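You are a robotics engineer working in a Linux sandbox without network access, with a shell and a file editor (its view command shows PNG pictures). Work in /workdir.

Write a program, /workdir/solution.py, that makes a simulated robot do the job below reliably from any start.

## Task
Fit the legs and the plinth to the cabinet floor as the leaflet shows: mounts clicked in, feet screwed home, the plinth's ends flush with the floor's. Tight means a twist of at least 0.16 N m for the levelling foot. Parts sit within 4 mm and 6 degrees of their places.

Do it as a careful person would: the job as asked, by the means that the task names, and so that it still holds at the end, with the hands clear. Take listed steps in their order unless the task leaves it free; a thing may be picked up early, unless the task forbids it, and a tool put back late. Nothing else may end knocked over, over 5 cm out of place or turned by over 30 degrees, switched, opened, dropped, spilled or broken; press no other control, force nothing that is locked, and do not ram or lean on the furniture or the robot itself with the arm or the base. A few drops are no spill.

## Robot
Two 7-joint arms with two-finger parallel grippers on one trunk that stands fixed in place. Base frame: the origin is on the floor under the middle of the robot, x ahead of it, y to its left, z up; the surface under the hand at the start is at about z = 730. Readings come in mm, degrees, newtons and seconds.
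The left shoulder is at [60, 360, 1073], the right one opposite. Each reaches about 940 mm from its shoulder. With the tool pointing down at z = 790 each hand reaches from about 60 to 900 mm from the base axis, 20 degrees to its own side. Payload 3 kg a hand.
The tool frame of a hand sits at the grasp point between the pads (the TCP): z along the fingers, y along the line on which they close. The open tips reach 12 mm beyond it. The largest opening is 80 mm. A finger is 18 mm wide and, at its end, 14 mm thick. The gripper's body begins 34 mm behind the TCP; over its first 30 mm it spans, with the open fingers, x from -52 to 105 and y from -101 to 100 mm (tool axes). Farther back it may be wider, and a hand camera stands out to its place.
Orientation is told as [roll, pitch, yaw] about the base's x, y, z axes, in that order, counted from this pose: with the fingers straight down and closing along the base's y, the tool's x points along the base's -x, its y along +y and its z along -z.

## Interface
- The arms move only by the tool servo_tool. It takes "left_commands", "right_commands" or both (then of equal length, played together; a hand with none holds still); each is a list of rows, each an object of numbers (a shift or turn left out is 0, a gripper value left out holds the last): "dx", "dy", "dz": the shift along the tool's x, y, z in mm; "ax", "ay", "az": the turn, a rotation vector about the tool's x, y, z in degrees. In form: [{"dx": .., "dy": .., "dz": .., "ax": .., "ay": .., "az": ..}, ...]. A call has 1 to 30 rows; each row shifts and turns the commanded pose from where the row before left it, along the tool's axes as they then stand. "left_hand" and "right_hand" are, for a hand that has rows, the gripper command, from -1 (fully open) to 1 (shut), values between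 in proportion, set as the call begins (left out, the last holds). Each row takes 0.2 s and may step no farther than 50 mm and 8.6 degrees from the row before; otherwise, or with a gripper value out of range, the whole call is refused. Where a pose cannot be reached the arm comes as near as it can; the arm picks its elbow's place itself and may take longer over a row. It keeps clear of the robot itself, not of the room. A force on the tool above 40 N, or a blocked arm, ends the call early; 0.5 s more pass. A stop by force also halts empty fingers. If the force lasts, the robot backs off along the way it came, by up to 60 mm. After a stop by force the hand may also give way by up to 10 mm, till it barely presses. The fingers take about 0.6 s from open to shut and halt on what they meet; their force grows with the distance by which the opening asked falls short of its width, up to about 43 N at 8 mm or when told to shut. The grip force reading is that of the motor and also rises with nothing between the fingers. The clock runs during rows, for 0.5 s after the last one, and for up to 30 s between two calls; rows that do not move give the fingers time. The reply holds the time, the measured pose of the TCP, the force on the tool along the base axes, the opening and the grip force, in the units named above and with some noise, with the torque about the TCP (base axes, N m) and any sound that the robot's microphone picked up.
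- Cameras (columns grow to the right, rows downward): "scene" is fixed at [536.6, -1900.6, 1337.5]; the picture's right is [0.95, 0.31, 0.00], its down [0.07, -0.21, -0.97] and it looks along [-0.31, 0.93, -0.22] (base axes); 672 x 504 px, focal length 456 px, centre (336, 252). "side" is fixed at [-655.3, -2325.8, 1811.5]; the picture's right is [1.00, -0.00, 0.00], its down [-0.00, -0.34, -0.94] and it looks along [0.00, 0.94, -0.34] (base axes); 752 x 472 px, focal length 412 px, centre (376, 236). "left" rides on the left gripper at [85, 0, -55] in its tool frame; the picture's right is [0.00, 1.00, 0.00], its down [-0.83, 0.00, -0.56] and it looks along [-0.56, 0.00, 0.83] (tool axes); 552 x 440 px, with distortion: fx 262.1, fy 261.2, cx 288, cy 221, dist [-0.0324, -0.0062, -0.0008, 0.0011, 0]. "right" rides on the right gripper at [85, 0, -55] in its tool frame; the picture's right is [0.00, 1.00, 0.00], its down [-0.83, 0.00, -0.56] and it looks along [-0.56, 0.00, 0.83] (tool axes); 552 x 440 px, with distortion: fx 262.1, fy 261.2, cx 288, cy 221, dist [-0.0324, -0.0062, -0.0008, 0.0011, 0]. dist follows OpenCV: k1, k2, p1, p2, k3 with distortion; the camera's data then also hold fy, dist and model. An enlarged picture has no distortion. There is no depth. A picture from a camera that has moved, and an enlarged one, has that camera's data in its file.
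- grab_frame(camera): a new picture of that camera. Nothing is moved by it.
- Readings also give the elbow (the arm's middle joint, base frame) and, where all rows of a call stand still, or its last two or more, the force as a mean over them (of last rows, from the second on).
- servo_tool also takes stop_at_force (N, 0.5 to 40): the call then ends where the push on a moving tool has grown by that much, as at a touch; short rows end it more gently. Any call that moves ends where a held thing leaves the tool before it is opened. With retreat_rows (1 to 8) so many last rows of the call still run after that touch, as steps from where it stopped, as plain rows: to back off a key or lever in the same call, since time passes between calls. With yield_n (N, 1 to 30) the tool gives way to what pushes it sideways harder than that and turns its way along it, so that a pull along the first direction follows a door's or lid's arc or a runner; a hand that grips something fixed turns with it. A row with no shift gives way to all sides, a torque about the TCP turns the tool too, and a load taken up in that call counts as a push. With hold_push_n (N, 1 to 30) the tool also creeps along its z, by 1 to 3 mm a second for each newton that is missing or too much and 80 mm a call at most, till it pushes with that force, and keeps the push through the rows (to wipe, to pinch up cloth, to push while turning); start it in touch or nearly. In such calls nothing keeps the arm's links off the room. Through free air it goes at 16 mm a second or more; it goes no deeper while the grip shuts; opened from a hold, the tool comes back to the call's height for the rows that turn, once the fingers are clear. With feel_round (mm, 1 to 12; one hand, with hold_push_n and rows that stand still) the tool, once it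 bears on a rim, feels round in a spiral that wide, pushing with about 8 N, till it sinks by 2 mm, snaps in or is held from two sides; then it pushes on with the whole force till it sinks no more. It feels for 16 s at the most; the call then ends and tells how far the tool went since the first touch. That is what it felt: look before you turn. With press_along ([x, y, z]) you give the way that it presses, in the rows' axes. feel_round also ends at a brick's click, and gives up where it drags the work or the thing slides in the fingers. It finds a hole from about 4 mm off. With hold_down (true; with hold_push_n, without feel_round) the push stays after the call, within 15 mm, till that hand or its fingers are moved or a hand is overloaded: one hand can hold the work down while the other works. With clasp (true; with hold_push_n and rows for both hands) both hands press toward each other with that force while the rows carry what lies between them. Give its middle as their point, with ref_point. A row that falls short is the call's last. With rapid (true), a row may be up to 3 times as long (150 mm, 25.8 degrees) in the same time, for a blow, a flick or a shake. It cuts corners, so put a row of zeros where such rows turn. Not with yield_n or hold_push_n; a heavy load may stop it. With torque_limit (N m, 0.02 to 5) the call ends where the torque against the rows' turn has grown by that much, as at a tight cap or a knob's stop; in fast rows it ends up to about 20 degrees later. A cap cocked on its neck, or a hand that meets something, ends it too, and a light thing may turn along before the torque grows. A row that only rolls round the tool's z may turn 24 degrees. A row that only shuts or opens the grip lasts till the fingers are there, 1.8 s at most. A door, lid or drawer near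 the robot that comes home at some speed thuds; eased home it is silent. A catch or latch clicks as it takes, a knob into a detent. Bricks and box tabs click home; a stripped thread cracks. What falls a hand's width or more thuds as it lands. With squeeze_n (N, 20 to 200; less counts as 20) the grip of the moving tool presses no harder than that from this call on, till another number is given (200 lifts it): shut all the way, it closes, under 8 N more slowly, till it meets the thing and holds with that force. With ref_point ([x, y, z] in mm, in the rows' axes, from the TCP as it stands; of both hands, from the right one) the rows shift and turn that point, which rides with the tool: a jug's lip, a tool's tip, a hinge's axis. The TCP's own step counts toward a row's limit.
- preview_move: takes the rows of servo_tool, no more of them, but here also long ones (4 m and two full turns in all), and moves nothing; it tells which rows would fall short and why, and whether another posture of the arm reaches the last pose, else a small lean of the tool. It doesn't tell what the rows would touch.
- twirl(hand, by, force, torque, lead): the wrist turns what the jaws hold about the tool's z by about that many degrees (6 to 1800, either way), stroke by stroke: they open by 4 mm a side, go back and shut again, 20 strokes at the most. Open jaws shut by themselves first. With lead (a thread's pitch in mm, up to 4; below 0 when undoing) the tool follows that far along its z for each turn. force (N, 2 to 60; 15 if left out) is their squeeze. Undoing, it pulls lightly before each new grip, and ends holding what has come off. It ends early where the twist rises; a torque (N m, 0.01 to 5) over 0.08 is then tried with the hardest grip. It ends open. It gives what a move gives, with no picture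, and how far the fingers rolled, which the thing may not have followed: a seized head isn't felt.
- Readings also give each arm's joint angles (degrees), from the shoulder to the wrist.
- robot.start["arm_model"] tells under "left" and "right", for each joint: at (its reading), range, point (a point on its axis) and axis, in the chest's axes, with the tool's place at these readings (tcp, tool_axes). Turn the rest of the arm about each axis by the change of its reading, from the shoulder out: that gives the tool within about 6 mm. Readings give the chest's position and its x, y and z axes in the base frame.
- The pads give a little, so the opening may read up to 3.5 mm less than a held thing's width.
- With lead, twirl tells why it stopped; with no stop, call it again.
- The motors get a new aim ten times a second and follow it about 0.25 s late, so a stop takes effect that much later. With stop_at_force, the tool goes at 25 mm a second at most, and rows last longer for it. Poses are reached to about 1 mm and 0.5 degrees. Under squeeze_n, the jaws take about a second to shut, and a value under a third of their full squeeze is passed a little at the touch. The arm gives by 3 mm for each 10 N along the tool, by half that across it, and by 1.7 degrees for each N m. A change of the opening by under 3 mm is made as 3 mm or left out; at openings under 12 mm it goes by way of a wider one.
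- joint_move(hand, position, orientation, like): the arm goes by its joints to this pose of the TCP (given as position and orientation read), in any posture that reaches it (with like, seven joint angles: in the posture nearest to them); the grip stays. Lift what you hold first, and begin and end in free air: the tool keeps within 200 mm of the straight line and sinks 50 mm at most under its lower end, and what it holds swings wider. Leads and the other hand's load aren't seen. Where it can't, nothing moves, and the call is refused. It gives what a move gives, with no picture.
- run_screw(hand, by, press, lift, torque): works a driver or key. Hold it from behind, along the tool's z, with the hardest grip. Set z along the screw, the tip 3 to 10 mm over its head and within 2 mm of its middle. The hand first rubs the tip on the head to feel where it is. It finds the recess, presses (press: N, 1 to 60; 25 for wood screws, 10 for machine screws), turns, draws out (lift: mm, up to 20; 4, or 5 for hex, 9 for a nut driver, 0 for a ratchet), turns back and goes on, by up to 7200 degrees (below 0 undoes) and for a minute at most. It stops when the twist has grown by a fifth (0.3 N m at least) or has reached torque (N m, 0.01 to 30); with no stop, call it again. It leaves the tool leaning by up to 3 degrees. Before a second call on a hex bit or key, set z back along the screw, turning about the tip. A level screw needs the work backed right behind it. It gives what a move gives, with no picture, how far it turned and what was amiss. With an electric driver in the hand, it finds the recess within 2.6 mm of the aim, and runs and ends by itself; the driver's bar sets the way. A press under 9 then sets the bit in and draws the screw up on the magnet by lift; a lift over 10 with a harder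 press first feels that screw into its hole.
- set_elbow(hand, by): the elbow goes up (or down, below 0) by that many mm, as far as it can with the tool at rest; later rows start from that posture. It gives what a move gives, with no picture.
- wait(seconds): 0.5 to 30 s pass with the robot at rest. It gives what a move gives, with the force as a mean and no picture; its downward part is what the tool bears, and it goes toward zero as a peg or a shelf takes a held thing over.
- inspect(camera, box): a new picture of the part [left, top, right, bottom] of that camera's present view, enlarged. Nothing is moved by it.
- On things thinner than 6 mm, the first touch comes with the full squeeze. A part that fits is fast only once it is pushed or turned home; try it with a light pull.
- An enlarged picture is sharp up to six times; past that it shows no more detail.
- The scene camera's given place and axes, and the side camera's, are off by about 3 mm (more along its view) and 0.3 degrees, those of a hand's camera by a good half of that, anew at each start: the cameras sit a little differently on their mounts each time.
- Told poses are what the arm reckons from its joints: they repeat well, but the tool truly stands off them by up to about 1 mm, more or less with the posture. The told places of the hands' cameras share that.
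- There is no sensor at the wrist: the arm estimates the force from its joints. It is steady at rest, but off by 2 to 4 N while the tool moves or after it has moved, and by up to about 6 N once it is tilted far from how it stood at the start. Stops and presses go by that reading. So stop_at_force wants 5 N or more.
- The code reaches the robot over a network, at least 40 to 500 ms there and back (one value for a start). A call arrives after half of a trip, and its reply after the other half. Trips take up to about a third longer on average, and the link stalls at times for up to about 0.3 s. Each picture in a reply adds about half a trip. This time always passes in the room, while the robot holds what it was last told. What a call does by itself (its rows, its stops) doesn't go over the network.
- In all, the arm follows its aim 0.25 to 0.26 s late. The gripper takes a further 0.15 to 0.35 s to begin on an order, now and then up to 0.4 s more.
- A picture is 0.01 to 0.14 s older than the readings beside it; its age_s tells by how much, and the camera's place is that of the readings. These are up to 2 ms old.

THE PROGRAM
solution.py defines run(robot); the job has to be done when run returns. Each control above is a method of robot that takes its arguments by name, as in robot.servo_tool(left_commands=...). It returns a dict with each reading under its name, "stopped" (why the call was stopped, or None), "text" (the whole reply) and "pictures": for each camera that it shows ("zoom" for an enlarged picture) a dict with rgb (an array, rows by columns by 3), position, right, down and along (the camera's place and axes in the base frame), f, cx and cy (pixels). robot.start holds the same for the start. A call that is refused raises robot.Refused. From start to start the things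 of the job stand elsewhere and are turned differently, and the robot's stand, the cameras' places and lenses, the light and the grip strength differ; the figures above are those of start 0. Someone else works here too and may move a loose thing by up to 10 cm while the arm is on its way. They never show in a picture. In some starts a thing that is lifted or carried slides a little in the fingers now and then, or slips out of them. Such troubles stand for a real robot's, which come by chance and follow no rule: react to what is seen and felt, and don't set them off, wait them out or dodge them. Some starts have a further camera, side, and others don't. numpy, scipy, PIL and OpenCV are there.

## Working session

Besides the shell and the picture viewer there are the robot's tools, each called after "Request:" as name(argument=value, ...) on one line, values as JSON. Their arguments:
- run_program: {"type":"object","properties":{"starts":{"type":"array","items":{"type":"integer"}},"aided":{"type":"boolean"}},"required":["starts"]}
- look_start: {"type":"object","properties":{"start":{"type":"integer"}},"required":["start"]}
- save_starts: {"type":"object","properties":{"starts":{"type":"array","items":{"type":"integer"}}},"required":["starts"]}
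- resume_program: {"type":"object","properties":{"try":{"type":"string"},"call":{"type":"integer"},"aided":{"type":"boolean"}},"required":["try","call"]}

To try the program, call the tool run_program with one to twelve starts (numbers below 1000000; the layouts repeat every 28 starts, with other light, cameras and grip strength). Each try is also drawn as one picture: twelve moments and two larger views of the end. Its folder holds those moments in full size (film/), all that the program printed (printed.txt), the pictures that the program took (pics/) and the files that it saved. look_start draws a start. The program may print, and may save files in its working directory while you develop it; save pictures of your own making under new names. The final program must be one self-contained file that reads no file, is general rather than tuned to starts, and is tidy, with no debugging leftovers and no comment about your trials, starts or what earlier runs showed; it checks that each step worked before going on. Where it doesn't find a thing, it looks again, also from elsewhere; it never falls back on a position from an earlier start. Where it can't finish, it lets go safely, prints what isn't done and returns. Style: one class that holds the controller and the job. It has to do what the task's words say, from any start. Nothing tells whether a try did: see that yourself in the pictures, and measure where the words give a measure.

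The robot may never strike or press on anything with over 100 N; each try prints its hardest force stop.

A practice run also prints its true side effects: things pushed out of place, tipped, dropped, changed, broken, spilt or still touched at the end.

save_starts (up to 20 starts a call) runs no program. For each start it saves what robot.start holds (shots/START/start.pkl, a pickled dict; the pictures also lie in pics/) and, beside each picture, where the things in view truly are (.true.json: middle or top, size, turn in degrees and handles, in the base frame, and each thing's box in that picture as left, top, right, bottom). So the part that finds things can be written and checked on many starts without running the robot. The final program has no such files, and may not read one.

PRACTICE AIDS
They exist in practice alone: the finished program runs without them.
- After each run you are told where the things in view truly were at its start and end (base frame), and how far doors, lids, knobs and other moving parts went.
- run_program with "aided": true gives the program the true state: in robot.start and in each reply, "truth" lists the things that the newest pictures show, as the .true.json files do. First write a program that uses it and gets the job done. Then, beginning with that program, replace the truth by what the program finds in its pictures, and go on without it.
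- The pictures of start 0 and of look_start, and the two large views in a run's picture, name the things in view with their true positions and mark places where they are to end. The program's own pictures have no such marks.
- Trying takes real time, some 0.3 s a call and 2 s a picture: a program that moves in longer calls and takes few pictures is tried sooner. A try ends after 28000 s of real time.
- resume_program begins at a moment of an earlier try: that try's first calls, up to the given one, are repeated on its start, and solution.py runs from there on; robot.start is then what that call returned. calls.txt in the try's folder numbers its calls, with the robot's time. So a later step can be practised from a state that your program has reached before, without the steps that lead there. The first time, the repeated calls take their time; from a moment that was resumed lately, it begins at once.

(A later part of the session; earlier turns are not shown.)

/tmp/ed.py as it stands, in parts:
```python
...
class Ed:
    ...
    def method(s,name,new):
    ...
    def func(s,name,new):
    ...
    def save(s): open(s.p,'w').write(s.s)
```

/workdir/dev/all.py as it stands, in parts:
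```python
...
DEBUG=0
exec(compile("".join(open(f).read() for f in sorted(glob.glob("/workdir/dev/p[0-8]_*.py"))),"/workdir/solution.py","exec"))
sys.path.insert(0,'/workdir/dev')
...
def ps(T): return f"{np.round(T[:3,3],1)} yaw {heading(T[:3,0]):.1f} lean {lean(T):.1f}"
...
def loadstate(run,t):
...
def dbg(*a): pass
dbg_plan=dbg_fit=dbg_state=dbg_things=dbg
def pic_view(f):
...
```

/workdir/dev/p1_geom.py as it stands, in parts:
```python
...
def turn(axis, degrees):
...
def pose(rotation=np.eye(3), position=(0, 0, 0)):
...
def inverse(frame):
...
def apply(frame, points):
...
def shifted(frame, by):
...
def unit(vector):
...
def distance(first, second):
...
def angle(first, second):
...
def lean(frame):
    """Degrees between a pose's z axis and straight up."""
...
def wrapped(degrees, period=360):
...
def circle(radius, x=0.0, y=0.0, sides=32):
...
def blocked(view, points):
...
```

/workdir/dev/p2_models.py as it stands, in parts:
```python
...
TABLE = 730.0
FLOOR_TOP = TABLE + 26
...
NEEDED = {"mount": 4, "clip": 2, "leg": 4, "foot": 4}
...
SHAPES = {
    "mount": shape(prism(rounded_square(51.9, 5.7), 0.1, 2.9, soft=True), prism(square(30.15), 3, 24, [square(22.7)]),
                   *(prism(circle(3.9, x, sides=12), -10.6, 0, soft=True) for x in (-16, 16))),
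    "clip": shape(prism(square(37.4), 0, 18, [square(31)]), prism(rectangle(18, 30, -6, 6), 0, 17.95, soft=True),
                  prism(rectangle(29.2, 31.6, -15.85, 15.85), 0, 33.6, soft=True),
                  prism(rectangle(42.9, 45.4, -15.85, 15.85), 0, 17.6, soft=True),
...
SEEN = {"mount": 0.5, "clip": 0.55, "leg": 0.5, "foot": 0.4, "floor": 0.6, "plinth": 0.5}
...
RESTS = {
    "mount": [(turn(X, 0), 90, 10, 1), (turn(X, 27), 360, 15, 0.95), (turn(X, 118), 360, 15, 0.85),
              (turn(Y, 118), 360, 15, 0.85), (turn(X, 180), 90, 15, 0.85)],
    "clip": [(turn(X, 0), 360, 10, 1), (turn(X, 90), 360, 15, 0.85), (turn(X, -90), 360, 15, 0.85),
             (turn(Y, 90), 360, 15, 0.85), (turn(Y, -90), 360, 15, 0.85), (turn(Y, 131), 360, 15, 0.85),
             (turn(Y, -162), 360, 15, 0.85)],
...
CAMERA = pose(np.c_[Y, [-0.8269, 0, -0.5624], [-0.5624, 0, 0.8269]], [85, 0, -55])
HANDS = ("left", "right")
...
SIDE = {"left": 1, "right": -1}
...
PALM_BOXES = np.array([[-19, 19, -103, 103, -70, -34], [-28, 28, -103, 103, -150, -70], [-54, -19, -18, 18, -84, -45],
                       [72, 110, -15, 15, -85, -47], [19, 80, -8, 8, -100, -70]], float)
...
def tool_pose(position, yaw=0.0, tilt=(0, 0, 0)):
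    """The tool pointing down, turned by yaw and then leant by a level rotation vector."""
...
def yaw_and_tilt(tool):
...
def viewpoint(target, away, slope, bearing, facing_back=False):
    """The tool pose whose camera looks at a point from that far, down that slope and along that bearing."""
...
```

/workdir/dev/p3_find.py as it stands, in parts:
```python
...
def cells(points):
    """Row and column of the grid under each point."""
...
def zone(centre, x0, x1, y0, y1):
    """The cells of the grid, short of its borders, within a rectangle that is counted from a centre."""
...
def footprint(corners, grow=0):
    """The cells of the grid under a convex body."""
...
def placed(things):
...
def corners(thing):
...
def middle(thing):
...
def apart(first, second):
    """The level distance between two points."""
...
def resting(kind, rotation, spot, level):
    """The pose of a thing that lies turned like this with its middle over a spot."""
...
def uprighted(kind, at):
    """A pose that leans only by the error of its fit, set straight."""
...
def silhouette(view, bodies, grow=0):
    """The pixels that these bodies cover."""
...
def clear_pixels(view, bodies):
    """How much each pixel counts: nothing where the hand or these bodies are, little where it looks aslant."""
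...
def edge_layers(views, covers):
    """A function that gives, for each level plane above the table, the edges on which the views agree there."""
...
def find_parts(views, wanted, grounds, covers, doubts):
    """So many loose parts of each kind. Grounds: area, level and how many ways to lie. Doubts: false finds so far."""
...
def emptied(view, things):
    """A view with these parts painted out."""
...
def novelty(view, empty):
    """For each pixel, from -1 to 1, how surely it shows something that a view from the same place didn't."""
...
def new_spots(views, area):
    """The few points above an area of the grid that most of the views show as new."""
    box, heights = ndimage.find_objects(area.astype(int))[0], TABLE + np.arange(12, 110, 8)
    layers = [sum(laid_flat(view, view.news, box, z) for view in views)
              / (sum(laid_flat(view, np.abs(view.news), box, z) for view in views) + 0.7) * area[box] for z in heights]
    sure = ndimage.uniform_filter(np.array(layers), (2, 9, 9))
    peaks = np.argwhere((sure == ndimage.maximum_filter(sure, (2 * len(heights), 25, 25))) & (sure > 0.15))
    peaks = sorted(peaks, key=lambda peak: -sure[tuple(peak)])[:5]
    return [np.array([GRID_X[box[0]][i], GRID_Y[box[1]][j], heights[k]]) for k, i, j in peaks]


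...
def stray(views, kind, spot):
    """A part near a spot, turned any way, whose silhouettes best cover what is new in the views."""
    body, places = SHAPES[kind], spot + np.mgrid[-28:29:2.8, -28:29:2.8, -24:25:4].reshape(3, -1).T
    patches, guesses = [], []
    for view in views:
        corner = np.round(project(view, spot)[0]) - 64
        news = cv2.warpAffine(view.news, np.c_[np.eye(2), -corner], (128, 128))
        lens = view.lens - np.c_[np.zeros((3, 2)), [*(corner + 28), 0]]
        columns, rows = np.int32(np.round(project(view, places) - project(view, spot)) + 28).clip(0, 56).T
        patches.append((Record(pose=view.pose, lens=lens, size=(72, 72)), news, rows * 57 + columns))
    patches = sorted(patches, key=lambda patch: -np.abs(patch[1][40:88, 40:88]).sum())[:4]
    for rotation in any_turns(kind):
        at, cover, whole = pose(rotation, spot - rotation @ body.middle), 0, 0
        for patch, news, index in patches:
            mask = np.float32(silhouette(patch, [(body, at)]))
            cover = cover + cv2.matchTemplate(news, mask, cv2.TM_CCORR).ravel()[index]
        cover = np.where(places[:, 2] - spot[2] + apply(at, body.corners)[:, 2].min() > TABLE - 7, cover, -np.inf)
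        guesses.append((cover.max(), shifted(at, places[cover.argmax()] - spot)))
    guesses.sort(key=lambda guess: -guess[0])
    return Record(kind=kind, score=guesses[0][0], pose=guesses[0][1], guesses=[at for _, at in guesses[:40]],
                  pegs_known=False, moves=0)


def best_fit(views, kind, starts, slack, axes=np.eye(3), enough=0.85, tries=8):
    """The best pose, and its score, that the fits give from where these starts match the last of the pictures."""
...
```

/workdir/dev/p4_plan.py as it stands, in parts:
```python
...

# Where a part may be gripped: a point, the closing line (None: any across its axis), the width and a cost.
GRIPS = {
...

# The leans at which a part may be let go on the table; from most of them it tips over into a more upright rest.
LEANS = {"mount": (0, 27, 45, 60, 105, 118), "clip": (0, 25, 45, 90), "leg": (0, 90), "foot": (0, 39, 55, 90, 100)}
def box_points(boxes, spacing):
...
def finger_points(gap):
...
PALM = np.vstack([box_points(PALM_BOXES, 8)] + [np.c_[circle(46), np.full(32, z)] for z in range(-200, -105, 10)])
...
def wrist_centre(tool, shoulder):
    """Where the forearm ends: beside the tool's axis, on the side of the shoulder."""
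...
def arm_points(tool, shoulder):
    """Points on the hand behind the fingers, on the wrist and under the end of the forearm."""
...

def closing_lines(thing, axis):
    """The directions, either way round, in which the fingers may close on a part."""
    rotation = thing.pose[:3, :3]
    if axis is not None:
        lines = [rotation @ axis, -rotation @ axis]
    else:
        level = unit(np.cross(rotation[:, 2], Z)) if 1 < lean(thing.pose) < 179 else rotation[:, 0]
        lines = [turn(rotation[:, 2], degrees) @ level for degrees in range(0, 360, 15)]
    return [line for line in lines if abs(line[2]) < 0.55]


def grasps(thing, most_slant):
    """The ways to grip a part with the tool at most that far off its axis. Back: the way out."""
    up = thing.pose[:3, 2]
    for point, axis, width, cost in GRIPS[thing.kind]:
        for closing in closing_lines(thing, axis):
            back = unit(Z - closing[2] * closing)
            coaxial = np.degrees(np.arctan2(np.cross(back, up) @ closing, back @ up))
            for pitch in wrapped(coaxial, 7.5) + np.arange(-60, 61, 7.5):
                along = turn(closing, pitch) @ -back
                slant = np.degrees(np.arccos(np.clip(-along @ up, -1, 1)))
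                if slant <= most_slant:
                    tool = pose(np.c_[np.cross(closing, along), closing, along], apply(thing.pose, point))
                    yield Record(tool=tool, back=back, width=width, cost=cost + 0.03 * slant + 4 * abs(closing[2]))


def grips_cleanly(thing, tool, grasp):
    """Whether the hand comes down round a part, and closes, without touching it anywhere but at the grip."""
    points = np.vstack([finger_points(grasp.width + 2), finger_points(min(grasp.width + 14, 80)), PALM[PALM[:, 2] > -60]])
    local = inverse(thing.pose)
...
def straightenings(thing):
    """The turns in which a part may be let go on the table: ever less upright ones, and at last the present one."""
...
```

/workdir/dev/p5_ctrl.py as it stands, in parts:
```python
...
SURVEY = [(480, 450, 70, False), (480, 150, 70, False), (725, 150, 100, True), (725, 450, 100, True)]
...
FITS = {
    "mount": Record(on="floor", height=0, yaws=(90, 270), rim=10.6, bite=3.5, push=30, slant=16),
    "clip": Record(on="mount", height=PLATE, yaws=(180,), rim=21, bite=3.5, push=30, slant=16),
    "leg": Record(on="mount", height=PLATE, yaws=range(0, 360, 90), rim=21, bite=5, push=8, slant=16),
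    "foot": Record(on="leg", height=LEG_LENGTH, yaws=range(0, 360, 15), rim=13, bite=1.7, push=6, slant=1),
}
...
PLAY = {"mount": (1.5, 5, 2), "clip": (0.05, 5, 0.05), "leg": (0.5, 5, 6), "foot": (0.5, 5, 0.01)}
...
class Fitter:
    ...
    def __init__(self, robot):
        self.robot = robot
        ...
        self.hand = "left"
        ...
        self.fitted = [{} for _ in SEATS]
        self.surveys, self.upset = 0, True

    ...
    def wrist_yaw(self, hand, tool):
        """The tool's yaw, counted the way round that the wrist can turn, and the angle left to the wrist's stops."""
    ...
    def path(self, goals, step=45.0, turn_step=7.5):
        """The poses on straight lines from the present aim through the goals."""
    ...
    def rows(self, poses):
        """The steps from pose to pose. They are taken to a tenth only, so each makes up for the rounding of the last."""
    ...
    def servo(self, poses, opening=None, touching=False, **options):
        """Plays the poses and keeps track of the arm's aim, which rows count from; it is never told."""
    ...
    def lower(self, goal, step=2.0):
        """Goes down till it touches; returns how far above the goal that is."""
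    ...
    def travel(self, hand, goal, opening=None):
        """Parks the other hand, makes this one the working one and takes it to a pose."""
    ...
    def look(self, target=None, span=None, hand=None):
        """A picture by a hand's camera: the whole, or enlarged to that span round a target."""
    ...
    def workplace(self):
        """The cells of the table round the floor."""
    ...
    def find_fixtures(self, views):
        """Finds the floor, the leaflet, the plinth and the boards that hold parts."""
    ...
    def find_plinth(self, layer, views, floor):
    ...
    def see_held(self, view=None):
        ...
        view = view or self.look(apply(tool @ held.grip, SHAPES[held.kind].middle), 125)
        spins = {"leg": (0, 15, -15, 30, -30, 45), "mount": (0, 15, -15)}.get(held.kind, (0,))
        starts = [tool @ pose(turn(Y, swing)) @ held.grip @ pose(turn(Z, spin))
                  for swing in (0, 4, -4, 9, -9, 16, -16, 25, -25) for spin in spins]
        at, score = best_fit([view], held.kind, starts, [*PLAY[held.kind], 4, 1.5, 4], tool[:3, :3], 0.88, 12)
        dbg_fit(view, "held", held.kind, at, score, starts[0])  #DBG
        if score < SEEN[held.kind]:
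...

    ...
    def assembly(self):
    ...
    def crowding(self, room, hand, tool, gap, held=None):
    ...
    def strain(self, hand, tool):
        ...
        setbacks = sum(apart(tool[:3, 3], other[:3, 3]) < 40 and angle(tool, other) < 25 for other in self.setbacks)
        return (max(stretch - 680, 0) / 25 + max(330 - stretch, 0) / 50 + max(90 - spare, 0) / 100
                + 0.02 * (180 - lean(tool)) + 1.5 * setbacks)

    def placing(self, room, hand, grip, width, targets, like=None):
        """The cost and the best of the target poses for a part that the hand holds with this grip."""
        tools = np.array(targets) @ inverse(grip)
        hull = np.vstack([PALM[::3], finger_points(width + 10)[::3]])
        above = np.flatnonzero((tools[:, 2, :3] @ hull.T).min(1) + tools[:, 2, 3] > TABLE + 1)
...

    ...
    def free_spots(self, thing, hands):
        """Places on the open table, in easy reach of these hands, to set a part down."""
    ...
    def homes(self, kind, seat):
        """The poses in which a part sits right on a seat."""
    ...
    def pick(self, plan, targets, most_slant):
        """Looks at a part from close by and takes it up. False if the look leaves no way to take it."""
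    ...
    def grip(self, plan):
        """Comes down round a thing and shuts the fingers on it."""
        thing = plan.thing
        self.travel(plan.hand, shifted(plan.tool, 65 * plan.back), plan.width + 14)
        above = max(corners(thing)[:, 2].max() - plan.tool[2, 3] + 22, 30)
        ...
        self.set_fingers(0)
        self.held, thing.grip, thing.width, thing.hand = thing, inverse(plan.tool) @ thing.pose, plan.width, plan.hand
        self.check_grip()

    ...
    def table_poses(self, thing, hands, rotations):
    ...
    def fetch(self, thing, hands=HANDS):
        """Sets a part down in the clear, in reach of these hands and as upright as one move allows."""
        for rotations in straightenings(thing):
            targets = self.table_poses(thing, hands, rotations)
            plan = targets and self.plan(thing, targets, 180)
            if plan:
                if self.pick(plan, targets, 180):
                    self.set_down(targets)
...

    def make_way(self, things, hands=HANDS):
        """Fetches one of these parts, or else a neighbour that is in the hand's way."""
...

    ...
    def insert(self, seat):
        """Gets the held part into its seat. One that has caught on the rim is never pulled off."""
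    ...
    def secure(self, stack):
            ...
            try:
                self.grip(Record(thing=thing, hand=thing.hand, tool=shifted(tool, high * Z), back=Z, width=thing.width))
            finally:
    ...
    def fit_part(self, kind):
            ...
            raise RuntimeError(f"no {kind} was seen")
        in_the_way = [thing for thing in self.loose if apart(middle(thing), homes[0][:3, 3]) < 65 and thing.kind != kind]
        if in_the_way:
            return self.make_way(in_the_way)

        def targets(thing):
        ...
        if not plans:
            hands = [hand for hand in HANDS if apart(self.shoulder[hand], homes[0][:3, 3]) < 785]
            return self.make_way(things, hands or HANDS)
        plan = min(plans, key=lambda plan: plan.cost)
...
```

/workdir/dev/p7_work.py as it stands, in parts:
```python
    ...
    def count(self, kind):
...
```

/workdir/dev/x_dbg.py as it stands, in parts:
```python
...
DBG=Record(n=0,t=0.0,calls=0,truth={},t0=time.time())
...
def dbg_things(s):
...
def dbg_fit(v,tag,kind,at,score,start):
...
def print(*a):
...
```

```bash
cd /workdir; cat > /tmp/ed2.py <<'E'
import sys; sys.path.insert(0,'/workdir/dev'); from ed import Ed
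e=Ed('p3_find.py')
e.rep("at, cover, whole = pose(rotation, spot - rotation @ body.middle), 0, 0","at, cover = pose(rotation, spot - rotation @ body.middle), 0")
e.rep("guesses=[at for _, at in guesses[:40]]","guesses=[at for _, at in guesses[:120]]")
e.rep("key=lambda peak: -sure[tuple(peak)])[:5]","key=lambda peak: -sure[tuple(peak)])[:4]")

e=Ed('p4_plan.py')
a=e.s.index('# Where a part may be gripped'); b=e.s.index('# The leans at which')
e.s=e.s[:a]+'''# Where a part may be gripped firmly enough to fit it: a point, the closing line (None: any across its axis), the
# width and a cost.
FIRM_GRIPS = {
    "mount": [((0, 0, 14.5), axis, 30, 0) for axis in (X, Y)],
    "clip": [((0, 0, 9), Y, 37.4, 0)],
    "leg": [((0, 0, 66), None, 29, 0), ((0, 0, 48), None, 29, 0.7), ((0, 0, 32), None, 29, 1.5)],
    "foot": [((0, 0, 8), None, 46, 0)],
    "plinth": [((0, y, 69), X, 10, abs(y) / 20) for y in range(-120, 121, 20)],
}
# Where else it may be gripped only to move it.
ROUGH_GRIPS = {
    "mount": [(off * np.cross(Z, axis) + 1.5 * Z, axis, 52, 4 + abs(off) / 10) for axis in (X, Y) for off in (0, -16, 16)]
             + [((0, 0, -6), X, 40, 7)] + [((x, 0, -6), Y, 7.8, 7) for x in (-16, 16)],
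    "clip": [((13.4, 0, 9), X, 64, 5), ((30.4, 0, 27), Y, 31.7, 5), ((44, 0, 9), Y, 31.7, 5)]
            + [((x, y, 9), Z, 18, 5) for x, y in ((-17, 0), (0, -17), (0, 17))],
    "leg": [((0, 0, 10), axis, 22, 4) for axis in (X, Y)],
    "foot": [((0, 0, -9), None, 17.6, 5)] + [((*point, 8), Z, 15.7, 5) for point in circle(19, sides=8)],
}
SKEW = 14
# Where on the pads (tool x and z) the grip may lie; beyond their tips they still catch the top of a lying leg.
PAD_SPOTS = [(0, 0), (0, 3), (0, 6), (0, 8.5), (7, 5), (-7, 5), (0, 11.5), (7, 10.5), (-7, 10.5), (0, 15), (0, 18), (0, 20)]

'''+e.s[b:]; e.save()
e.func('closing_lines','''
def closing_lines(thing, axis, skewed):
    """The directions, either way round, in which the fingers may close on a part: square to it or skewed."""
    rotation = thing.pose[:3, :3]
    if axis is not None:
        lines = [rotation @ axis, -rotation @ axis]
    else:
        level = unit(np.cross(rotation[:, 2], Z)) if 1 < lean(thing.pose) < 179 else rotation[:, 0]
        lines = [turn(rotation[:, 2], degrees) @ level for degrees in range(0, 360, 15)]
    if skewed:
        others = [other for other in rotation.T[2 * (axis is None):] if abs(other @ lines[0]) < 0.5]
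        lines = [unit(line + np.tan(np.radians(skew)) * other) for line in lines for other in others for skew in (-SKEW, SKEW)]
    return [line for line in lines if abs(line[2]) < 0.55]
''')
e.func('grasps','''
def grasps(thing, most_slant):
    """The ways to grip a part: firm ones that far off its axis at most, or with None any. Back: the way out."""
    up, grips = thing.pose[:3, 2], [(*grip, True) for grip in FIRM_GRIPS[thing.kind]]
    if most_slant is None:
        grips += [(*grip, False) for grip in ROUGH_GRIPS[thing.kind]]
    for (point, axis, width, cost, firm), skewed in product(grips, (False, True)[:1 + (most_slant is None)]):
        for closing in closing_lines(thing, axis, skewed):
            back = unit(Z - closing[2] * closing)
            coaxial = np.degrees(np.arctan2(np.cross(back, up) @ closing, back @ up))
            for pitch in wrapped(coaxial, 7.5) + np.arange(-60, 61, 7.5):
                along = turn(closing, pitch) @ -back
                slant = np.degrees(np.arccos(np.clip(-along @ up, -1, 1)))
                tool = pose(np.c_[np.cross(closing, along), closing, along], apply(thing.pose, point))
                if slant <= (most_slant or 180) and (HULL @ tool[2, :3]).min() + tool[2, 3] > TABLE - 12:
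                    yield Record(tool=tool, back=back, width=width + 5 * skewed, firm=firm and not skewed,
                                 cost=cost + 5 * skewed + 0.03 * slant + 4 * abs(closing[2]))
''')
e.rep('''BOWL = ''','''HULL = np.vstack([box_points(PALM_BOXES, 300), PALM[-320::4]])
BOWL = ''')

e=Ed('p5_ctrl.py')
e.rep("self.surveys, self.upset = 0, True","self.sweeps, self.vantage, self.empty, self.upset = 0, None, [], True")
e.method('survey','''
    def sweep(self, vantage=None):
        """Pictures of the whole table by both hands, from a given vantage or from a new one."""
        if vantage is None:
            vantage, self.sweeps = self.sweeps, self.sweeps + 1
        shift = (turn(Z, 137 * vantage) @ X * [35, 55, 0] - 12 * X) * (vantage > 0)
        views = []
        for hand in sorted(HANDS, key=lambda hand: hand != self.hand):
            for x, y, slope, facing_back in SURVEY:
                self.travel(hand, viewpoint([x, y * SIDE[hand], TABLE] + shift, 450, slope, 0, facing_back), 80)
                views.append(self.look())
        return views

    def survey(self):
        """Finds all things on the table. Parts that have strayed show against the pictures of the first survey."""
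        views = self.sweep(self.vantage)
        if not self.floor:
            self.find_fixtures(views)
            self.vantage = self.sweeps - 1
        elif not self.plinth.in_clips:
            self.plinth.pose = (self.find_plinth(edge_layers(views, []), views, self.floor) or self.plinth).pose
        before, self.loose = self.loose, []
        for thing in self.find_loose(views):
            same = [old for old in before if old.kind == thing.kind and abs(lean(old.pose) - lean(thing.pose)) < 15
                    and apart(middle(old), middle(thing)) < 6]
            doubted = any(apart(spot, middle(thing)) < 25 for _, spot in self.doubts)
            if not self.empty or not doubted and (same or thing.score > 0.22 and lean(thing.pose) < 45):
                self.loose.append((same + [thing])[0])
        while self.empty and self.missing() and self.find_stray(views):
            pass
        if self.missing():
            self.loose += self.find_loose(self.sweep())
        self.empty = self.empty or [emptied(view, self.loose) for view in views]
        dbg_things(self)  #DBG

    def missing(self):
        """How many parts of each kind aren't accounted for."""
        kinds = [thing.kind for thing in self.loose + self.assembly()]
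        return {kind: count - kinds.count(kind) for kind, count in NEEDED.items() if count > kinds.count(kind)}

    def find_loose(self, views):
        """The missing parts that lie in one of their usual ways on the table, on a board or on the floor."""
        bare = zone(middle(self.floor), -75, 75, -135, 135)
        for thing in self.assembly():
            bare &= ~footprint(corners(thing), 8)
        grounds = [(self.workplace(), TABLE + 1, None), (bare, FLOOR_TOP, None)]
        for board in self.fixtures[1:]:
            under = footprint(corners(board))
            grounds += [(under, TABLE + 7, 1), (under, corners(board)[:, 2].max(), None)]
        covers = placed([self.plinth, self.fixtures[0]] + self.assembly() + self.loose)
        return find_parts(views, self.missing(), grounds, covers, self.doubts)

    def find_stray(self, views):
        """Looks for one missing part, however it lies, where the pictures show something new. True if it is found."""
        for view in views:
            news = novelty(view, min(self.empty, key=lambda empty: distance(empty.pose, view.pose)))
            screened = silhouette(view, placed([self.plinth, self.fixtures[0]]), 2)
            view.news = np.where(screened, news.clip(0), news) * clear_pixels(view, placed(self.loose + self.assembly()))
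        things = [stray(views, kind, spot) for spot in new_spots(views, self.workplace()) for kind in self.missing()]
        dbg(f"strays {[(t.kind, round(t.score), np.round(middle(t)).tolist(), round(lean(t.pose))) for t in things]}")  #DBG
        dbg_stray(self, views, things)  #DBG
        for thing in sorted(things, key=lambda thing: -thing.score)[:3]:
            if thing.score > 150 and self.study(thing):
                self.loose.append(thing)
                return True
        return False

    def study(self, thing):
        """Fits a strayed part's pose in close pictures from two sides. False if they don't show it."""
        spot, room, views, options = middle(thing), self.room(extra=[thing]), [], []
        points = spot + 14 * np.array(list(product((-1, 1), repeat=3)))
        blockers = placed([self.plinth, self.fixtures[0]] + self.loose + self.assembly())
        for hand, slope, bearing in product(HANDS, (45, 60, 75, 90), range(0, 360, 30)):
            tool = viewpoint(spot, 270, slope, bearing + 11 * len(self.doubts))
            if self.strain(hand, tool) < np.inf and self.crowding(room, hand, tool, 80) == 0:
                covered = blocked(Record(pose=tool @ CAMERA, blockers=blockers), points).mean()
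                options.append(Record(hand=hand, tool=tool, ray=(tool @ CAMERA)[:3, 2], cost=10 * covered))
        for _ in range(2 * bool(options)):
            best = min(options, key=lambda option: option.cost + self.strain(option.hand, option.tool)
                       + 2 * (option.hand != self.hand) + 0.005 * angle(option.tool, self.tool()))
            self.travel(best.hand, best.tool, 80)
            views.append(self.look(spot, 130))
            views[-1].blockers += blockers + placed([self.floor])
            for option in options:
                option.cost += 20 * max(option.ray @ best.ray - 0.75, 0)
        fits = [best_fit(order, thing.kind, thing.guesses, [10, 10, 10, 6, 6, 6], enough=0.7, tries=16)
                for order in (views, views[::-1]) if views]
        at, score = max(fits, key=lambda fit: fit[1], default=(None, 0))
        for view in views: dbg_fit(view, "study", thing.kind, at, score, thing.pose)  #DBG
        if score < 0.6 * SEEN[thing.kind]:
            self.doubts.append((thing.kind, spot))
            return False
        thing.pose = uprighted(thing.kind, at)
        return True
''')
e.rep('''        spins = {"leg": (0, 15, -15, 30, -30, 45), "mount": (0, 15, -15)}.get(held.kind, (0,))
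        starts = [tool @ pose(turn(Y, swing)) @ held.grip @ pose(turn(Z, spin))
                  for swing in (0, 4, -4, 9, -9, 16, -16, 25, -25) for spin in spins]
        at, score = best_fit([view], held.kind, starts, [*PLAY[held.kind], 4, 1.5, 4], tool[:3, :3], 0.88, 12)
''','''        spins = (0, 15, -15, 30, -30, 45) if held.kind == "leg" else (0,)
        skews = [0 * X] if held.firm else [0 * X, X, -X, Z, -Z]
        starts = [tool @ pose(turn(Y, swing) @ turn(skew, SKEW)) @ held.grip @ pose(turn(Z, spin))
                  for swing in (0, 4, -4, 9, -9, 16, -16, 25, -25) for spin in spins for skew in skews]
        slack = [*(PLAY[held.kind] if held.firm else (6, 6, 6)), 4, 1.5, 4]
        at, score = best_fit([view], held.kind, starts, slack, tool[:3, :3], 0.88, 12)
''')
e.rep('''        return (max(stretch - 680, 0) / 25 + max(330 - stretch, 0) / 50 + max(90 - spare, 0) / 100
                + 0.02 * (180 - lean(tool)) + 1.5 * setbacks)''','''        across_chest = max(300 - tool[0, 3] - SIDE[hand] * tool[1, 3], 0)
        return (max(stretch - 680, 0) / 25 + max(330 - stretch, 0) / 50 + max(90 - spare, 0) / 100 + across_chest / 50
                + 0.02 * (180 - lean(tool)) + 1.5 * setbacks)''')
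e.rep("hull = np.vstack([PALM[::3], finger_points(width + 10)[::3]])","hull = np.vstack([HULL, finger_points(width + 10)[::3]])")
e.method('plan','''
    def holds(self, room, thing, hand, grasp):
        """The poses near a grasp in which the hand has room, with their costs."""
        for x, z in PAD_SPOTS if thing.kind == "leg" and 45 < lean(thing.pose) < 135 else PAD_SPOTS[:-3]:
            tool = grasp.tool @ pose(position=(-x, 0, -z))
            if (x and grasp.fitting) or self.strain(hand, tool) == np.inf:
                continue
            for spare, cost in ((14, 0), (8, 3)):
                for out in (0, 20, 40, 60) if grasp.back[2] < 0.998 else (0,):
                    way = shifted(tool, out * grasp.back)
                    margin = max(margin if out else 0, self.crowding(room, hand, way, grasp.width + spare))
                    if margin == np.inf:
                        break
                if margin < np.inf:
                    yield cost + margin + 0.02 * (x * x + z * z), tool, grasp.width + spare
                    break

    def plan(self, thing, targets, most_slant, like=None, room=None):
        """The best way to grip a part so that it can be put in one of the target poses, or None."""
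        room, options = room or self.room([thing]), []
        for grasp, hand in product(grasps(thing, most_slant), HANDS):
            strain = self.strain(hand, grasp.tool @ pose(position=-10 * Z))
            if strain == np.inf and most_slant is None:
                strain = 2 + self.strain(hand, shifted(grasp.tool, 14 * unit(self.shoulder[hand] - grasp.tool[:3, 3])))
            cost = grasp.cost + strain + 0.3 * (hand != self.hand) + (0 if like is None else 0.03 * angle(like, grasp.tool))
            options.append((cost, hand, grasp))
            grasp.fitting = most_slant is not None
        best, least, since = None, np.inf, 0
        for cost, hand, grasp in sorted(options, key=lambda option: option[0]):
            if cost >= least or since > 30:
                break
            for extra, tool, opening in self.holds(room, thing, hand, grasp):
                if cost + extra < least and grips_cleanly(thing, tool, grasp):
                    extra += self.placing(room, hand, inverse(tool) @ thing.pose, grasp.width, targets)[0] if targets else 0
                    since += best is not None
                    if cost + extra < least:
                        least, best = cost + extra, Record(**{**vars(grasp), "cost": cost + extra, "tool": tool},
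                                                           thing=thing, hand=hand, opening=opening)
        return best
''')
e.rep("plan.back), plan.width + 14)","plan.back), plan.opening)")
e.rep('''        self.held, thing.grip, thing.width, thing.hand = thing, inverse(plan.tool) @ thing.pose, plan.width, plan.hand
''','''        self.held, thing.grip = thing, inverse(plan.tool) @ thing.pose
        thing.width, thing.hand, thing.firm = plan.width, plan.hand, plan.firm
''')
e.rep("self.grip(Record(thing=thing, hand=thing.hand, tool=shifted(tool, high * Z), back=Z, width=thing.width))",
'''self.grip(Record(thing=thing, hand=thing.hand, tool=shifted(tool, high * Z), back=Z, width=thing.width,
                                 opening=thing.width + 14, firm=True))''')
e.rep("self.plan(thing, targets, 180)","self.plan(thing, targets, None)")
e.rep("self.pick(plan, targets, 180)","self.pick(plan, targets, None)")
E
python3 /tmp/ed2.py; cat >> dev/x_dbg.py <<'E'
def dbg_stray(s,views,things):
    tr=[(t['name'][-5:],t.get('centre') or t.get('middle') or t.get('top'),t.get('tilt')) for t in (s.reading.get('truth') or [])]
    pickle.dump([[(v.pose,v.lens,np.int8(v.news*100),cv2.imencode('.jpg',v.rgb)[1]) for v in views],things],open(f"stray_{DBG.t:06.1f}.pkl",'wb'))
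E
sed -i 's/^dbg_plan=dbg_fit=dbg_state=dbg_things=dbg/dbg_plan=dbg_fit=dbg_state=dbg_things=dbg_stray=dbg/' dev/all.py; cat dev/truth.py | head -30; python3 - <<'E'
import json
print(json.dumps(json.load(open(__import__('glob').glob('/workdir/shots/1/pics/*left*.true.json')[0])))[:900])
E
```

```text
import json,glob,numpy as np
def things(s):
    th={}
    for f in glob.glob(f'/workdir/shots/{s}/pics/*.true.json'):
        for t in json.load(open(f))['things']: th[(t['name'],tuple(t['centre']))]=t
    return [th[k] for k in sorted(th)]
{"time_s": 0.0, "things": [{"name": "cabinet leg", "centre": [775.0, -479.0, 769.0], "size": [29.0, 29.0, 78.0], "yaw": 139.0, "tilt": 0, "foot_top_z": [730.0, 807.0]}, {"name": "cabinet leg", "centre": [438.0, -285.0, 769.0], "size": [29.0, 29.0, 78.0], "yaw": 27.0, "tilt": 0, "foot_top_z": [730.0, 807.0]}, {"name": "cabinet leg", "centre": [542.0, -320.0, 769.0], "size": [29.0, 29.0, 78.0], "yaw": 35.0, "tilt": 0, "foot_top_z": [730.0, 807.0]}, {"name": "cabinet leg", "centre": [921.0, -235.0, 769.0], "size": [29.0, 29.0, 78.0], "yaw": -113.0, "tilt": 0, "foot_top_z": [730.0, 807.0], "box": [50, 267, 94, 311]}, {"name": "plinth clip", "centre": [499.0, 206.0, 747.0], "size": [37.0, 64.0, 34.0], "yaw": 68.0, "tilt": 0, "foot_top_z": [730.0, 764.0], "box": [325, -36, 377, 5]}, {"name": "plinth clip", "centre": [486.0, 112.0, 747.0], "size": [37.0, 64.0, 34.0], "yaw": 95.0, "tilt": 0, "fo
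```

```bash
cd /workdir; cat > /tmp/ed3.py <<'E'
import sys; sys.path.insert(0,'/workdir/dev'); from ed import Ed
e=Ed('p4_plan.py')
e.rep('''                    yield Record(tool=tool, back=back, width=width + 5 * skewed, firm=firm and not skewed,
''','''                    yield Record(tool=tool, back=back, width=width + 5 * skewed, firm=firm and not skewed, spots=spots,
''')
e.rep('''    if most_slant is None:
        grips += [(*grip, False) for grip in ROUGH_GRIPS[thing.kind]]
''','''    spots = [(0, z) for z in (0, 3, 6, 8.5, 11.5)]
    if most_slant is None:
        grips += [(*grip, False) for grip in ROUGH_GRIPS[thing.kind]]
        spots += [(7, 5), (-7, 5), (7, 10.5), (-7, 10.5)] + [(0, 15), (0, 18), (0, 20)] * (thing.kind == "leg")
''')
e.rep('''    """The ways to grip a part: firm ones that far off its axis at most, or with None any. Back: the way out."""
''','''    """The ways to grip a part: firm ones that far off its axis at most, or with None any.

    Back is the way out; spots are the places on the pads (tool x and z) where the grip may lie.
    """
''')
a=e.s.index('# Where on the pads'); b=e.s.index('# The leans at which'); e.s=e.s[:a]+'\n'+e.s[b:]; e.save()
e.s+='''

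def free_run(room, thing, way):
    """How far a part can slide along a level way before it meets something."""
    skin = apply(thing.pose, SHAPES[thing.kind].skin)
    buried = [np.sum(room[0][cells(skin + far * way)] > skin[:, 2] + 5) for far in range(0, 81, 5)]
    return 5 * next((index for index, count in enumerate(buried[1:]) if count > buried[0] + 3), 16)
'''; e.save()

e=Ed('p5_ctrl.py')
e.method('holds','''
    def holds(self, room, hand, grasp):
        """The poses near a grasp at which the hand has room to come down, with their costs and the opening for that."""
        outs = (20, 40, 60) if grasp.back[2] < 0.998 else ()
        for x, z in grasp.spots:
            tool = grasp.tool @ pose(position=(-x, 0, -z))
            for opening, cost in ((grasp.width + 14, 0), (grasp.width + 8, 3)) * (self.strain(hand, tool) < np.inf):
                tight = self.crowding(room, hand, tool, opening)
                for out in outs * (tight < np.inf):
                    tight = max(tight, self.crowding(room, hand, shifted(tool, out * grasp.back), opening))
                if tight < np.inf:
                    yield cost + tight + 0.02 * (x * x + z * z), tool, opening
                    break
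''')
e.rep("self.holds(room, thing, hand, grasp)","self.holds(room, hand, grasp)")
e.rep("            grasp.fitting = most_slant is not None\n","")
e.method('make_way','''
    def plan_shove(self, thing):
        """The best straight push with shut fingers that takes a part toward the open, or None."""
        room, whole, centre = self.room([thing]), self.room(), middle(thing)
        clutter, workplace = ndimage.uniform_filter(room[0], 55), self.workplace()
        low, top = np.sort(corners(thing)[:, 2])[[0, -1]]
        options = []
        for bearing in range(0, 360, 15):
            way = turn(Z, bearing) @ X
            length = free_run(room, thing, way)
            if length < 15 or not workplace[cells(centre + (length + 30) * way)]:
                continue
            behind = 19 - ((corners(thing) - centre) @ way).min()
            for hand, yaw, tilt, height in product(HANDS, range(0, 360, 45), (-25, 0, 25, 45), (low + 18, centre[2] + 12, top + 2)):
                tool = tool_pose(np.r_[(centre - behind * way)[:2], height], bearing + yaw, -tilt * np.cross(Z, way))
                cost = self.strain(hand, tool) + clutter[cells(centre + length * way)][0] / 3 + (height - length / 2) / 10
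                options.append((cost, hand, tool, (length + 5) * way))
        for cost, hand, tool, run in sorted(options, key=lambda option: option[0]):
            if cost < np.inf and self.crowding(whole, hand, tool, 0) < np.inf and self.strain(hand, shifted(tool, run)) < np.inf:
                if all(self.crowding(room, hand, shifted(tool, share * run), 0) < np.inf for share in np.linspace(1, 0, 9)):
                    return Record(hand=hand, tool=tool, end=shifted(tool, run))
        return None

    def shove(self, thing):
        """Pushes a part toward the open. False if there is no way to."""
        plan = self.plan_shove(thing)
        if plan:
            dbg(f"shove {thing.kind} {plan.hand} {ps(plan.tool)} -> {np.round(plan.end[:3, 3])}")  #DBG
            self.setbacks.append(plan.tool)
            self.travel(plan.hand, shifted(plan.tool, 65 * Z), 0)
            if self.lower(plan.tool, step=5) < 1.5:
                self.servo(self.path([plan.end], 3.5), touching=True, stop_at_force=10)
            self.loose, self.upset = [other for other in self.loose if other is not thing], True
        return bool(plan)

    def make_way(self, things, hands=HANDS):
        """Fetches one of these parts, or else a neighbour that is in the hand's way, or else pushes one free."""
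        neighbours = [other for other in self.loose if other.moves < 2
                      and any(0 < apart(middle(other), middle(thing)) < 130 for thing in things)]
        options = [(thing, hands) for thing in things] + [(thing, HANDS) for thing in things * (hands != HANDS) + neighbours]
        if not any(self.fetch(*option) for option in sorted(options, key=lambda option: option[0].moves // 3)):
            self.doubts += [(thing.kind, middle(thing)) for thing in things]
            if not any(self.shove(thing) for thing in things):
                raise RuntimeError("no part that is needed can be gripped")
''')
e.rep('''        in_the_way = [thing for thing in self.loose if apart(middle(thing), homes[0][:3, 3]) < 65 and thing.kind != kind]
        if in_the_way:
            return self.make_way(in_the_way)
''','''        fallen = [thing for thing in self.loose if (np.abs(middle(thing) - middle(self.floor)) < [105, 165, 150]).all()]
        if any(thing.kind != kind for thing in fallen):
            return self.make_way(fallen)
        things = fallen or things
''')
e.rep('''            hands = [hand for hand in HANDS if apart(self.shoulder[hand], homes[0][:3, 3]) < 785]
''','''            hands = tuple(hand for hand in HANDS if apart(self.shoulder[hand], homes[0][:3, 3]) < 785)
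''')
e.rep('''        for rotations in straightenings(thing):
            targets = self.table_poses(thing, hands, rotations)
''','''        for rotations in straightenings(thing) if self.plan(thing, [], None) else []:
            targets = self.table_poses(thing, hands, rotations)
''')
E
python3 /tmp/ed3.py; cat > dev/t_rest.py <<'E'
exec(open('/workdir/dev/all.py').read())
def show(p): 
    y,t=yaw_and_tilt(p.tool); return f"{p.hand} w{p.width} o{p.opening} yaw {y:.0f} tilt {np.round(t)} at {p.tool[:3,3].round()} cost {p.cost:.1f}"
def fetch(f,t):
    if not f.plan(t,[],None): return None,None
    for rots in straightenings(t):
        tg=f.table_poses(t,HANDS,rots); p=f.plan(t,tg,None)
        if p:
            c,T=f.placing(f.room([t]),p.hand,inverse(p.tool)@t.pose,p.width,tg); return p,T
    return None,None
if 'a' in sys.argv[1]:
  for run,tt,p,fix in (('034_start8',888,(883,40),1),('034_start12',520,(912,-131),1),('032_start3',9999,(896,-87),0),('032_start12',9999,(836,-23),0),('032_start14',9999,(728,-227),0),('034_start0',1226,(603,279),0)):
    f=loadstate(run,tt); f.setbacks=[]
    t=min(f.loose,key=lambda t:apart(middle(t),p)); t0=time.time()
    if fix: t.pose[:2,3]=p
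    p,T=fetch(f,t); print(run,t.kind,round(lean(t.pose)),p and show(p),p and ps(T),round(time.time()-t0,1),flush=True)
    t0=time.time(); q=f.plan_shove(t); print('    shove',q and (q.hand,ps(q.tool),q.end[:3,3].round()),round(time.time()-t0,1))
if 'b' in sys.argv[1]:
  rng=np.random.default_rng(int(sys.argv[2]))
  f=loadstate('032_start2',60); f.setbacks=[]
  for kind in NEEDED:
    for R,*_ in RESTS[kind][1:]:
        t=Record(kind=kind,pose=np.eye(4),pegs_known=True); t.pose=resting(kind,turn(Z,rng.uniform(0,360))@R,(400,0),TABLE)
        t.pose=resting(kind,t.pose[:3,:3],f.free_spots(t,HANDS)[rng.integers(3)],TABLE)
        out=f"{kind} {lean(t.pose):.0f}"; t0=time.time()
        for k in range(4):
            if f.plan(t,f.homes(kind,2),FITS[kind].slant): out+=' DIRECT'; break
            p,T=fetch(f,t)
            if not p: out+=' STUCK'; break
            l=lean(T); out+=f" ->[w{p.width} c{p.cost:.0f}] {l:.0f}"
            rest={'mount':27 if l<70 else 118,'clip':0 if l<60 else l,'leg':l,'foot':l if l<5 else 39 if l<70 else 90 if l<110 else l}[kind]
            ax=unit(np.cross(T[:3,2],Z)); t.pose=resting(kind,turn(ax,l-rest)@T[:3,:3] if l>1 else T[:3,:3],middle(Record(kind=kind,pose=T)),TABLE)
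        print(out,round(time.time()-t0),flush=True)
E
(timeout 560 python3 dev/t_rest.py a > /tmp/a.txt 2>&1 &  timeout 560 python3 dev/t_rest.py b 1 > /tmp/b.txt 2>&1; wait); cat /tmp/a.txt /tmp/b.txt
```

```text
Traceback (most recent call last):
  File "/workdir/dev/t_rest.py", line 16, in <module>
    p,T=fetch(f,t); print(run,t.kind,round(lean(t.pose)),p and show(p),p and ps(T),round(time.time()-t0,1),flush=True)
        ~~~~~^^^^^
  File "/workdir/dev/t_rest.py", line 5, in fetch
    if not f.plan(t,[],None): return None,None
           ~~~~~~^^^^^^^^^^^
  File "/workdir/solution.py", line 1272, in plan
    for attempt in range(4):
    
  File "/workdir/solution.py", line 1251, in holds
    self.ease()
    
TypeError: can't multiply sequence by non-int of type 'numpy.bool'
Traceback (most recent call last):
  File "/workdir/dev/t_rest.py", line 27, in <module>
    if f.plan(t,f.homes(kind,2),FITS[kind].slant): out+=' DIRECT'; break
       ~~~~~~^^^^^^^^^^^^^^^^^^^^^^^^^^^^^^^^^^^^
  File "/workdir/solution.py", line 1272, in plan
    for attempt in range(4):
    
  File "/workdir/solution.py", line 1251, in holds
    self.ease()
    
TypeError: can't multiply sequence by non-int of type 'numpy.bool'
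```

```bash
cd /workdir; cat > /tmp/ed3.py <<'E'
import sys; sys.path.insert(0,'/workdir/dev'); from ed import Ed
e=Ed('p5_ctrl.py')
e.method('holds','''
    def holds(self, room, hand, grasp):
        """The poses near a grasp at which the hand has room to come down, with their costs and the opening for that."""
        for x, z in grasp.spots:
            tool = grasp.tool @ pose(position=(-x, 0, -z))
            if self.strain(hand, tool) == np.inf or self.crowding(room, hand, tool, grasp.width + 8) == np.inf:
                continue
            way = [shifted(tool, out * grasp.back) for out in ((0, 20, 40, 60) if grasp.back[2] < 0.998 else (0,))]
            cost, opening = min((extra + max(self.crowding(room, hand, each, opening) for each in way), opening)
                                for opening, extra in ((grasp.width + 14, 0), (grasp.width + 8, 3)))
            yield cost + 0.02 * (x * x + z * z), tool, opening
''')
E
python3 /tmp/ed3.py; sed -i 's#"/workdir/solution.py","exec"#"src","exec"#' dev/all.py; (timeout 560 python3 dev/t_rest.py a > /tmp/a.txt 2>&1 &  timeout 560 python3 dev/t_rest.py b 1 > /tmp/b.txt 2>&1; wait); cat /tmp/a.txt /tmp/b.txt
```

```text
034_start8 foot 0 None None 0.4
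    shove None 0.4
034_start12 foot 0 right w46 o60 yaw 13 tilt [  7. -29.   0.] at [ 901. -134.  757.] cost 9.1 [396.  10. 743.] yaw 88.3 lean 0.0 0.7
    shove None 0.2
032_start3 mount 0 right w30 o44 yaw 179 tilt [ -0. -37.   0.] at [895. -87. 768.] cost 8.2 [348.   36.  740.6] yaw -30.7 lean 0.0 0.5
    shove None 0.4
032_start12 mount 0 right w35 o49 yaw -140 tilt [25. -8.  0.] at [833. -27. 766.] cost 12.6 [ 394.  -200.   740.6] yaw -167.6 lean 0.0 1.2
    shove None 0.4
032_start14 leg 90 right w34 o48 yaw -166 tilt [ 0. -0.  0.] at [ 757. -227.  766.] cost 22.1 [448.  48. 730.] yaw 60.3 lean 0.0 6.0
    shove None 0.2
034_start0 foot 0 left w51 o65 yaw 18 tilt [-11. -11.   0.] at [587. 285. 780.] cost 10.4 [394. 254. 743.] yaw -148.3 lean 0.0 8.4
    shove ('left', '[605.  326.3 773.5] yaw -105.0 lean 135.0', array([597., 297., 773.])) 0.4
mount 27 DIRECT 0
mount 118 ->[w52 c11] 27 DIRECT 23
mount 118 ->[w52 c13] 27 DIRECT 28
mount 180 ->[w52 c10] 105 ->[w52 c13] 27 DIRECT 179
clip 90 ->[w64 c8] 25 DIRECT 11
clip 90 ->[w64 c8] 25 DIRECT 13
clip 90 ->[w37.4 c6] 0 DIRECT 1
clip 90 ->[w31.7 c8] 0 DIRECT 2
clip 131 ->[w37.4 c6] 45 DIRECT 17
clip 162 ->[w31.7 c13] 45 DIRECT 16
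leg 90 ->[w29 c5] 0 DIRECT 1
leg 180 ->[w29 c8] 90 ->[w29 c6] 0 DIRECT 133
foot 39 DIRECT 0
foot 90 ->[w46 c5] 0 DIRECT 1
foot 180 ->[w46 c11] 90 ->[w46 c6] 0 DIRECT 112
```

```bash
cd /workdir; cat > /tmp/v.py <<'E'
exec(open('/workdir/dev/all.py').read())
for run,t,p in (('034_start8',888,(883,40,745)),):
    f=loadstate(run,t); f.setbacks=[]
    th=min(f.loose,key=lambda t:apart(middle(t),p)); th.pose[:2,3]=p[:2]; print(ps(f.plinth.pose))
    room=f.room([th]); rows=[]
    for g in grasps(th,None):
        for h in ('left',):
            if np.linalg.norm(wrist_centre(g.tool,f.shoulder[h])-f.shoulder[h])>745: continue
            for x,z in g.spots:
                tool=g.tool@pose(position=(-x,0,-z))
                st=np.linalg.norm(wrist_centre(tool,f.shoulder[h])-f.shoulder[h])
                if st<728:
                    pts=np.vstack([arm_points(tool,f.shoulder[h])-2*Z,apply(tool,finger_points(g.width+8))]); d=pts[:,2]-room[2][cells(pts)]; w=apply(inverse(tool),pts[d.argmin()])
                    rows.append((float(round(st,1)),x,z,round(yaw_and_tilt(tool)[0]),np.round(yaw_and_tilt(tool)[1][:2]).tolist(),g.width,round(f.wrist_yaw(h,tool)[1]),float(round(d.min(),1)),w.round().tolist(),grips_cleanly(th,tool,g)))
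    rows.sort()
    print(len(rows)); [print(r) for r in [r for r in rows if r[-3]>1 and r[-1]][:8]]; print('all'); [print(r) for r in [r for r in rows if r[-3]>-9 and r[-1]][:8]]
E
python3 /tmp/v.py
```

```text
[784.  114.5 736.2] yaw -0.1 lean 0.0
1337
(718.8, 0, 11.5, 168, [-21.0, -26.0], 51, 38, 5.3, [-9.0, -44.0, 12.0], True)
(720.6, -7, 10.5, -177, [-13.0, -30.0], 51, 53, 7.8, [-9.0, -44.0, 12.0], True)
(720.9, 0, 8.5, 168, [-21.0, -26.0], 51, 38, 2.7, [-9.0, -44.0, 12.0], True)
(724.5, -7, 10.5, 168, [-21.0, -26.0], 51, 38, 7.8, [-9.0, -44.0, 12.0], True)
(724.7, -7, 5, -177, [-13.0, -30.0], 51, 53, 3.2, [-9.0, -44.0, 12.0], True)
(725.8, -7, 10.5, 164, [-8.0, -29.0], 46, 34, 5.5, [-29.0, 95.0, -90.0], True)
(727.6, 0, 11.5, -178, [-14.0, -22.0], 51, 52, 6.3, [-9.0, -43.0, 12.0], True)
(727.6, 0, 11.5, 153, [-26.0, -19.0], 51, 23, 3.4, [-29.0, 87.0, -68.0], True)
all
(715.6, 0, 11.5, 154, [-30.0, -26.0], 51, 24, -7.2, [-20.0, 103.0, -54.0], True)
(718.6, -7, 5, 169, [-22.0, -33.0], 51, 39, -7.1, [-47.0, -0.0, -108.0], True)
(718.8, 0, 11.5, 168, [-21.0, -26.0], 51, 38, 5.3, [-9.0, -44.0, 12.0], True)
(719.6, 0, 6, -177, [-13.0, -30.0], 51, 53, 0.0, [-43.0, -18.0, -108.0], True)
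(720.6, -7, 10.5, -177, [-13.0, -30.0], 51, 53, 7.8, [-9.0, -44.0, 12.0], True)
(720.6, -7, 10.5, 154, [-30.0, -26.0], 51, 24, -1.9, [-29.0, 87.0, -68.0], True)
(720.9, 0, 8.5, 168, [-21.0, -26.0], 51, 38, 2.7, [-9.0, -44.0, 12.0], True)
(721.9, 0, 3, -177, [-13.0, -30.0], 51, 53, -2.5, [-43.0, -18.0, -108.0], True)
```

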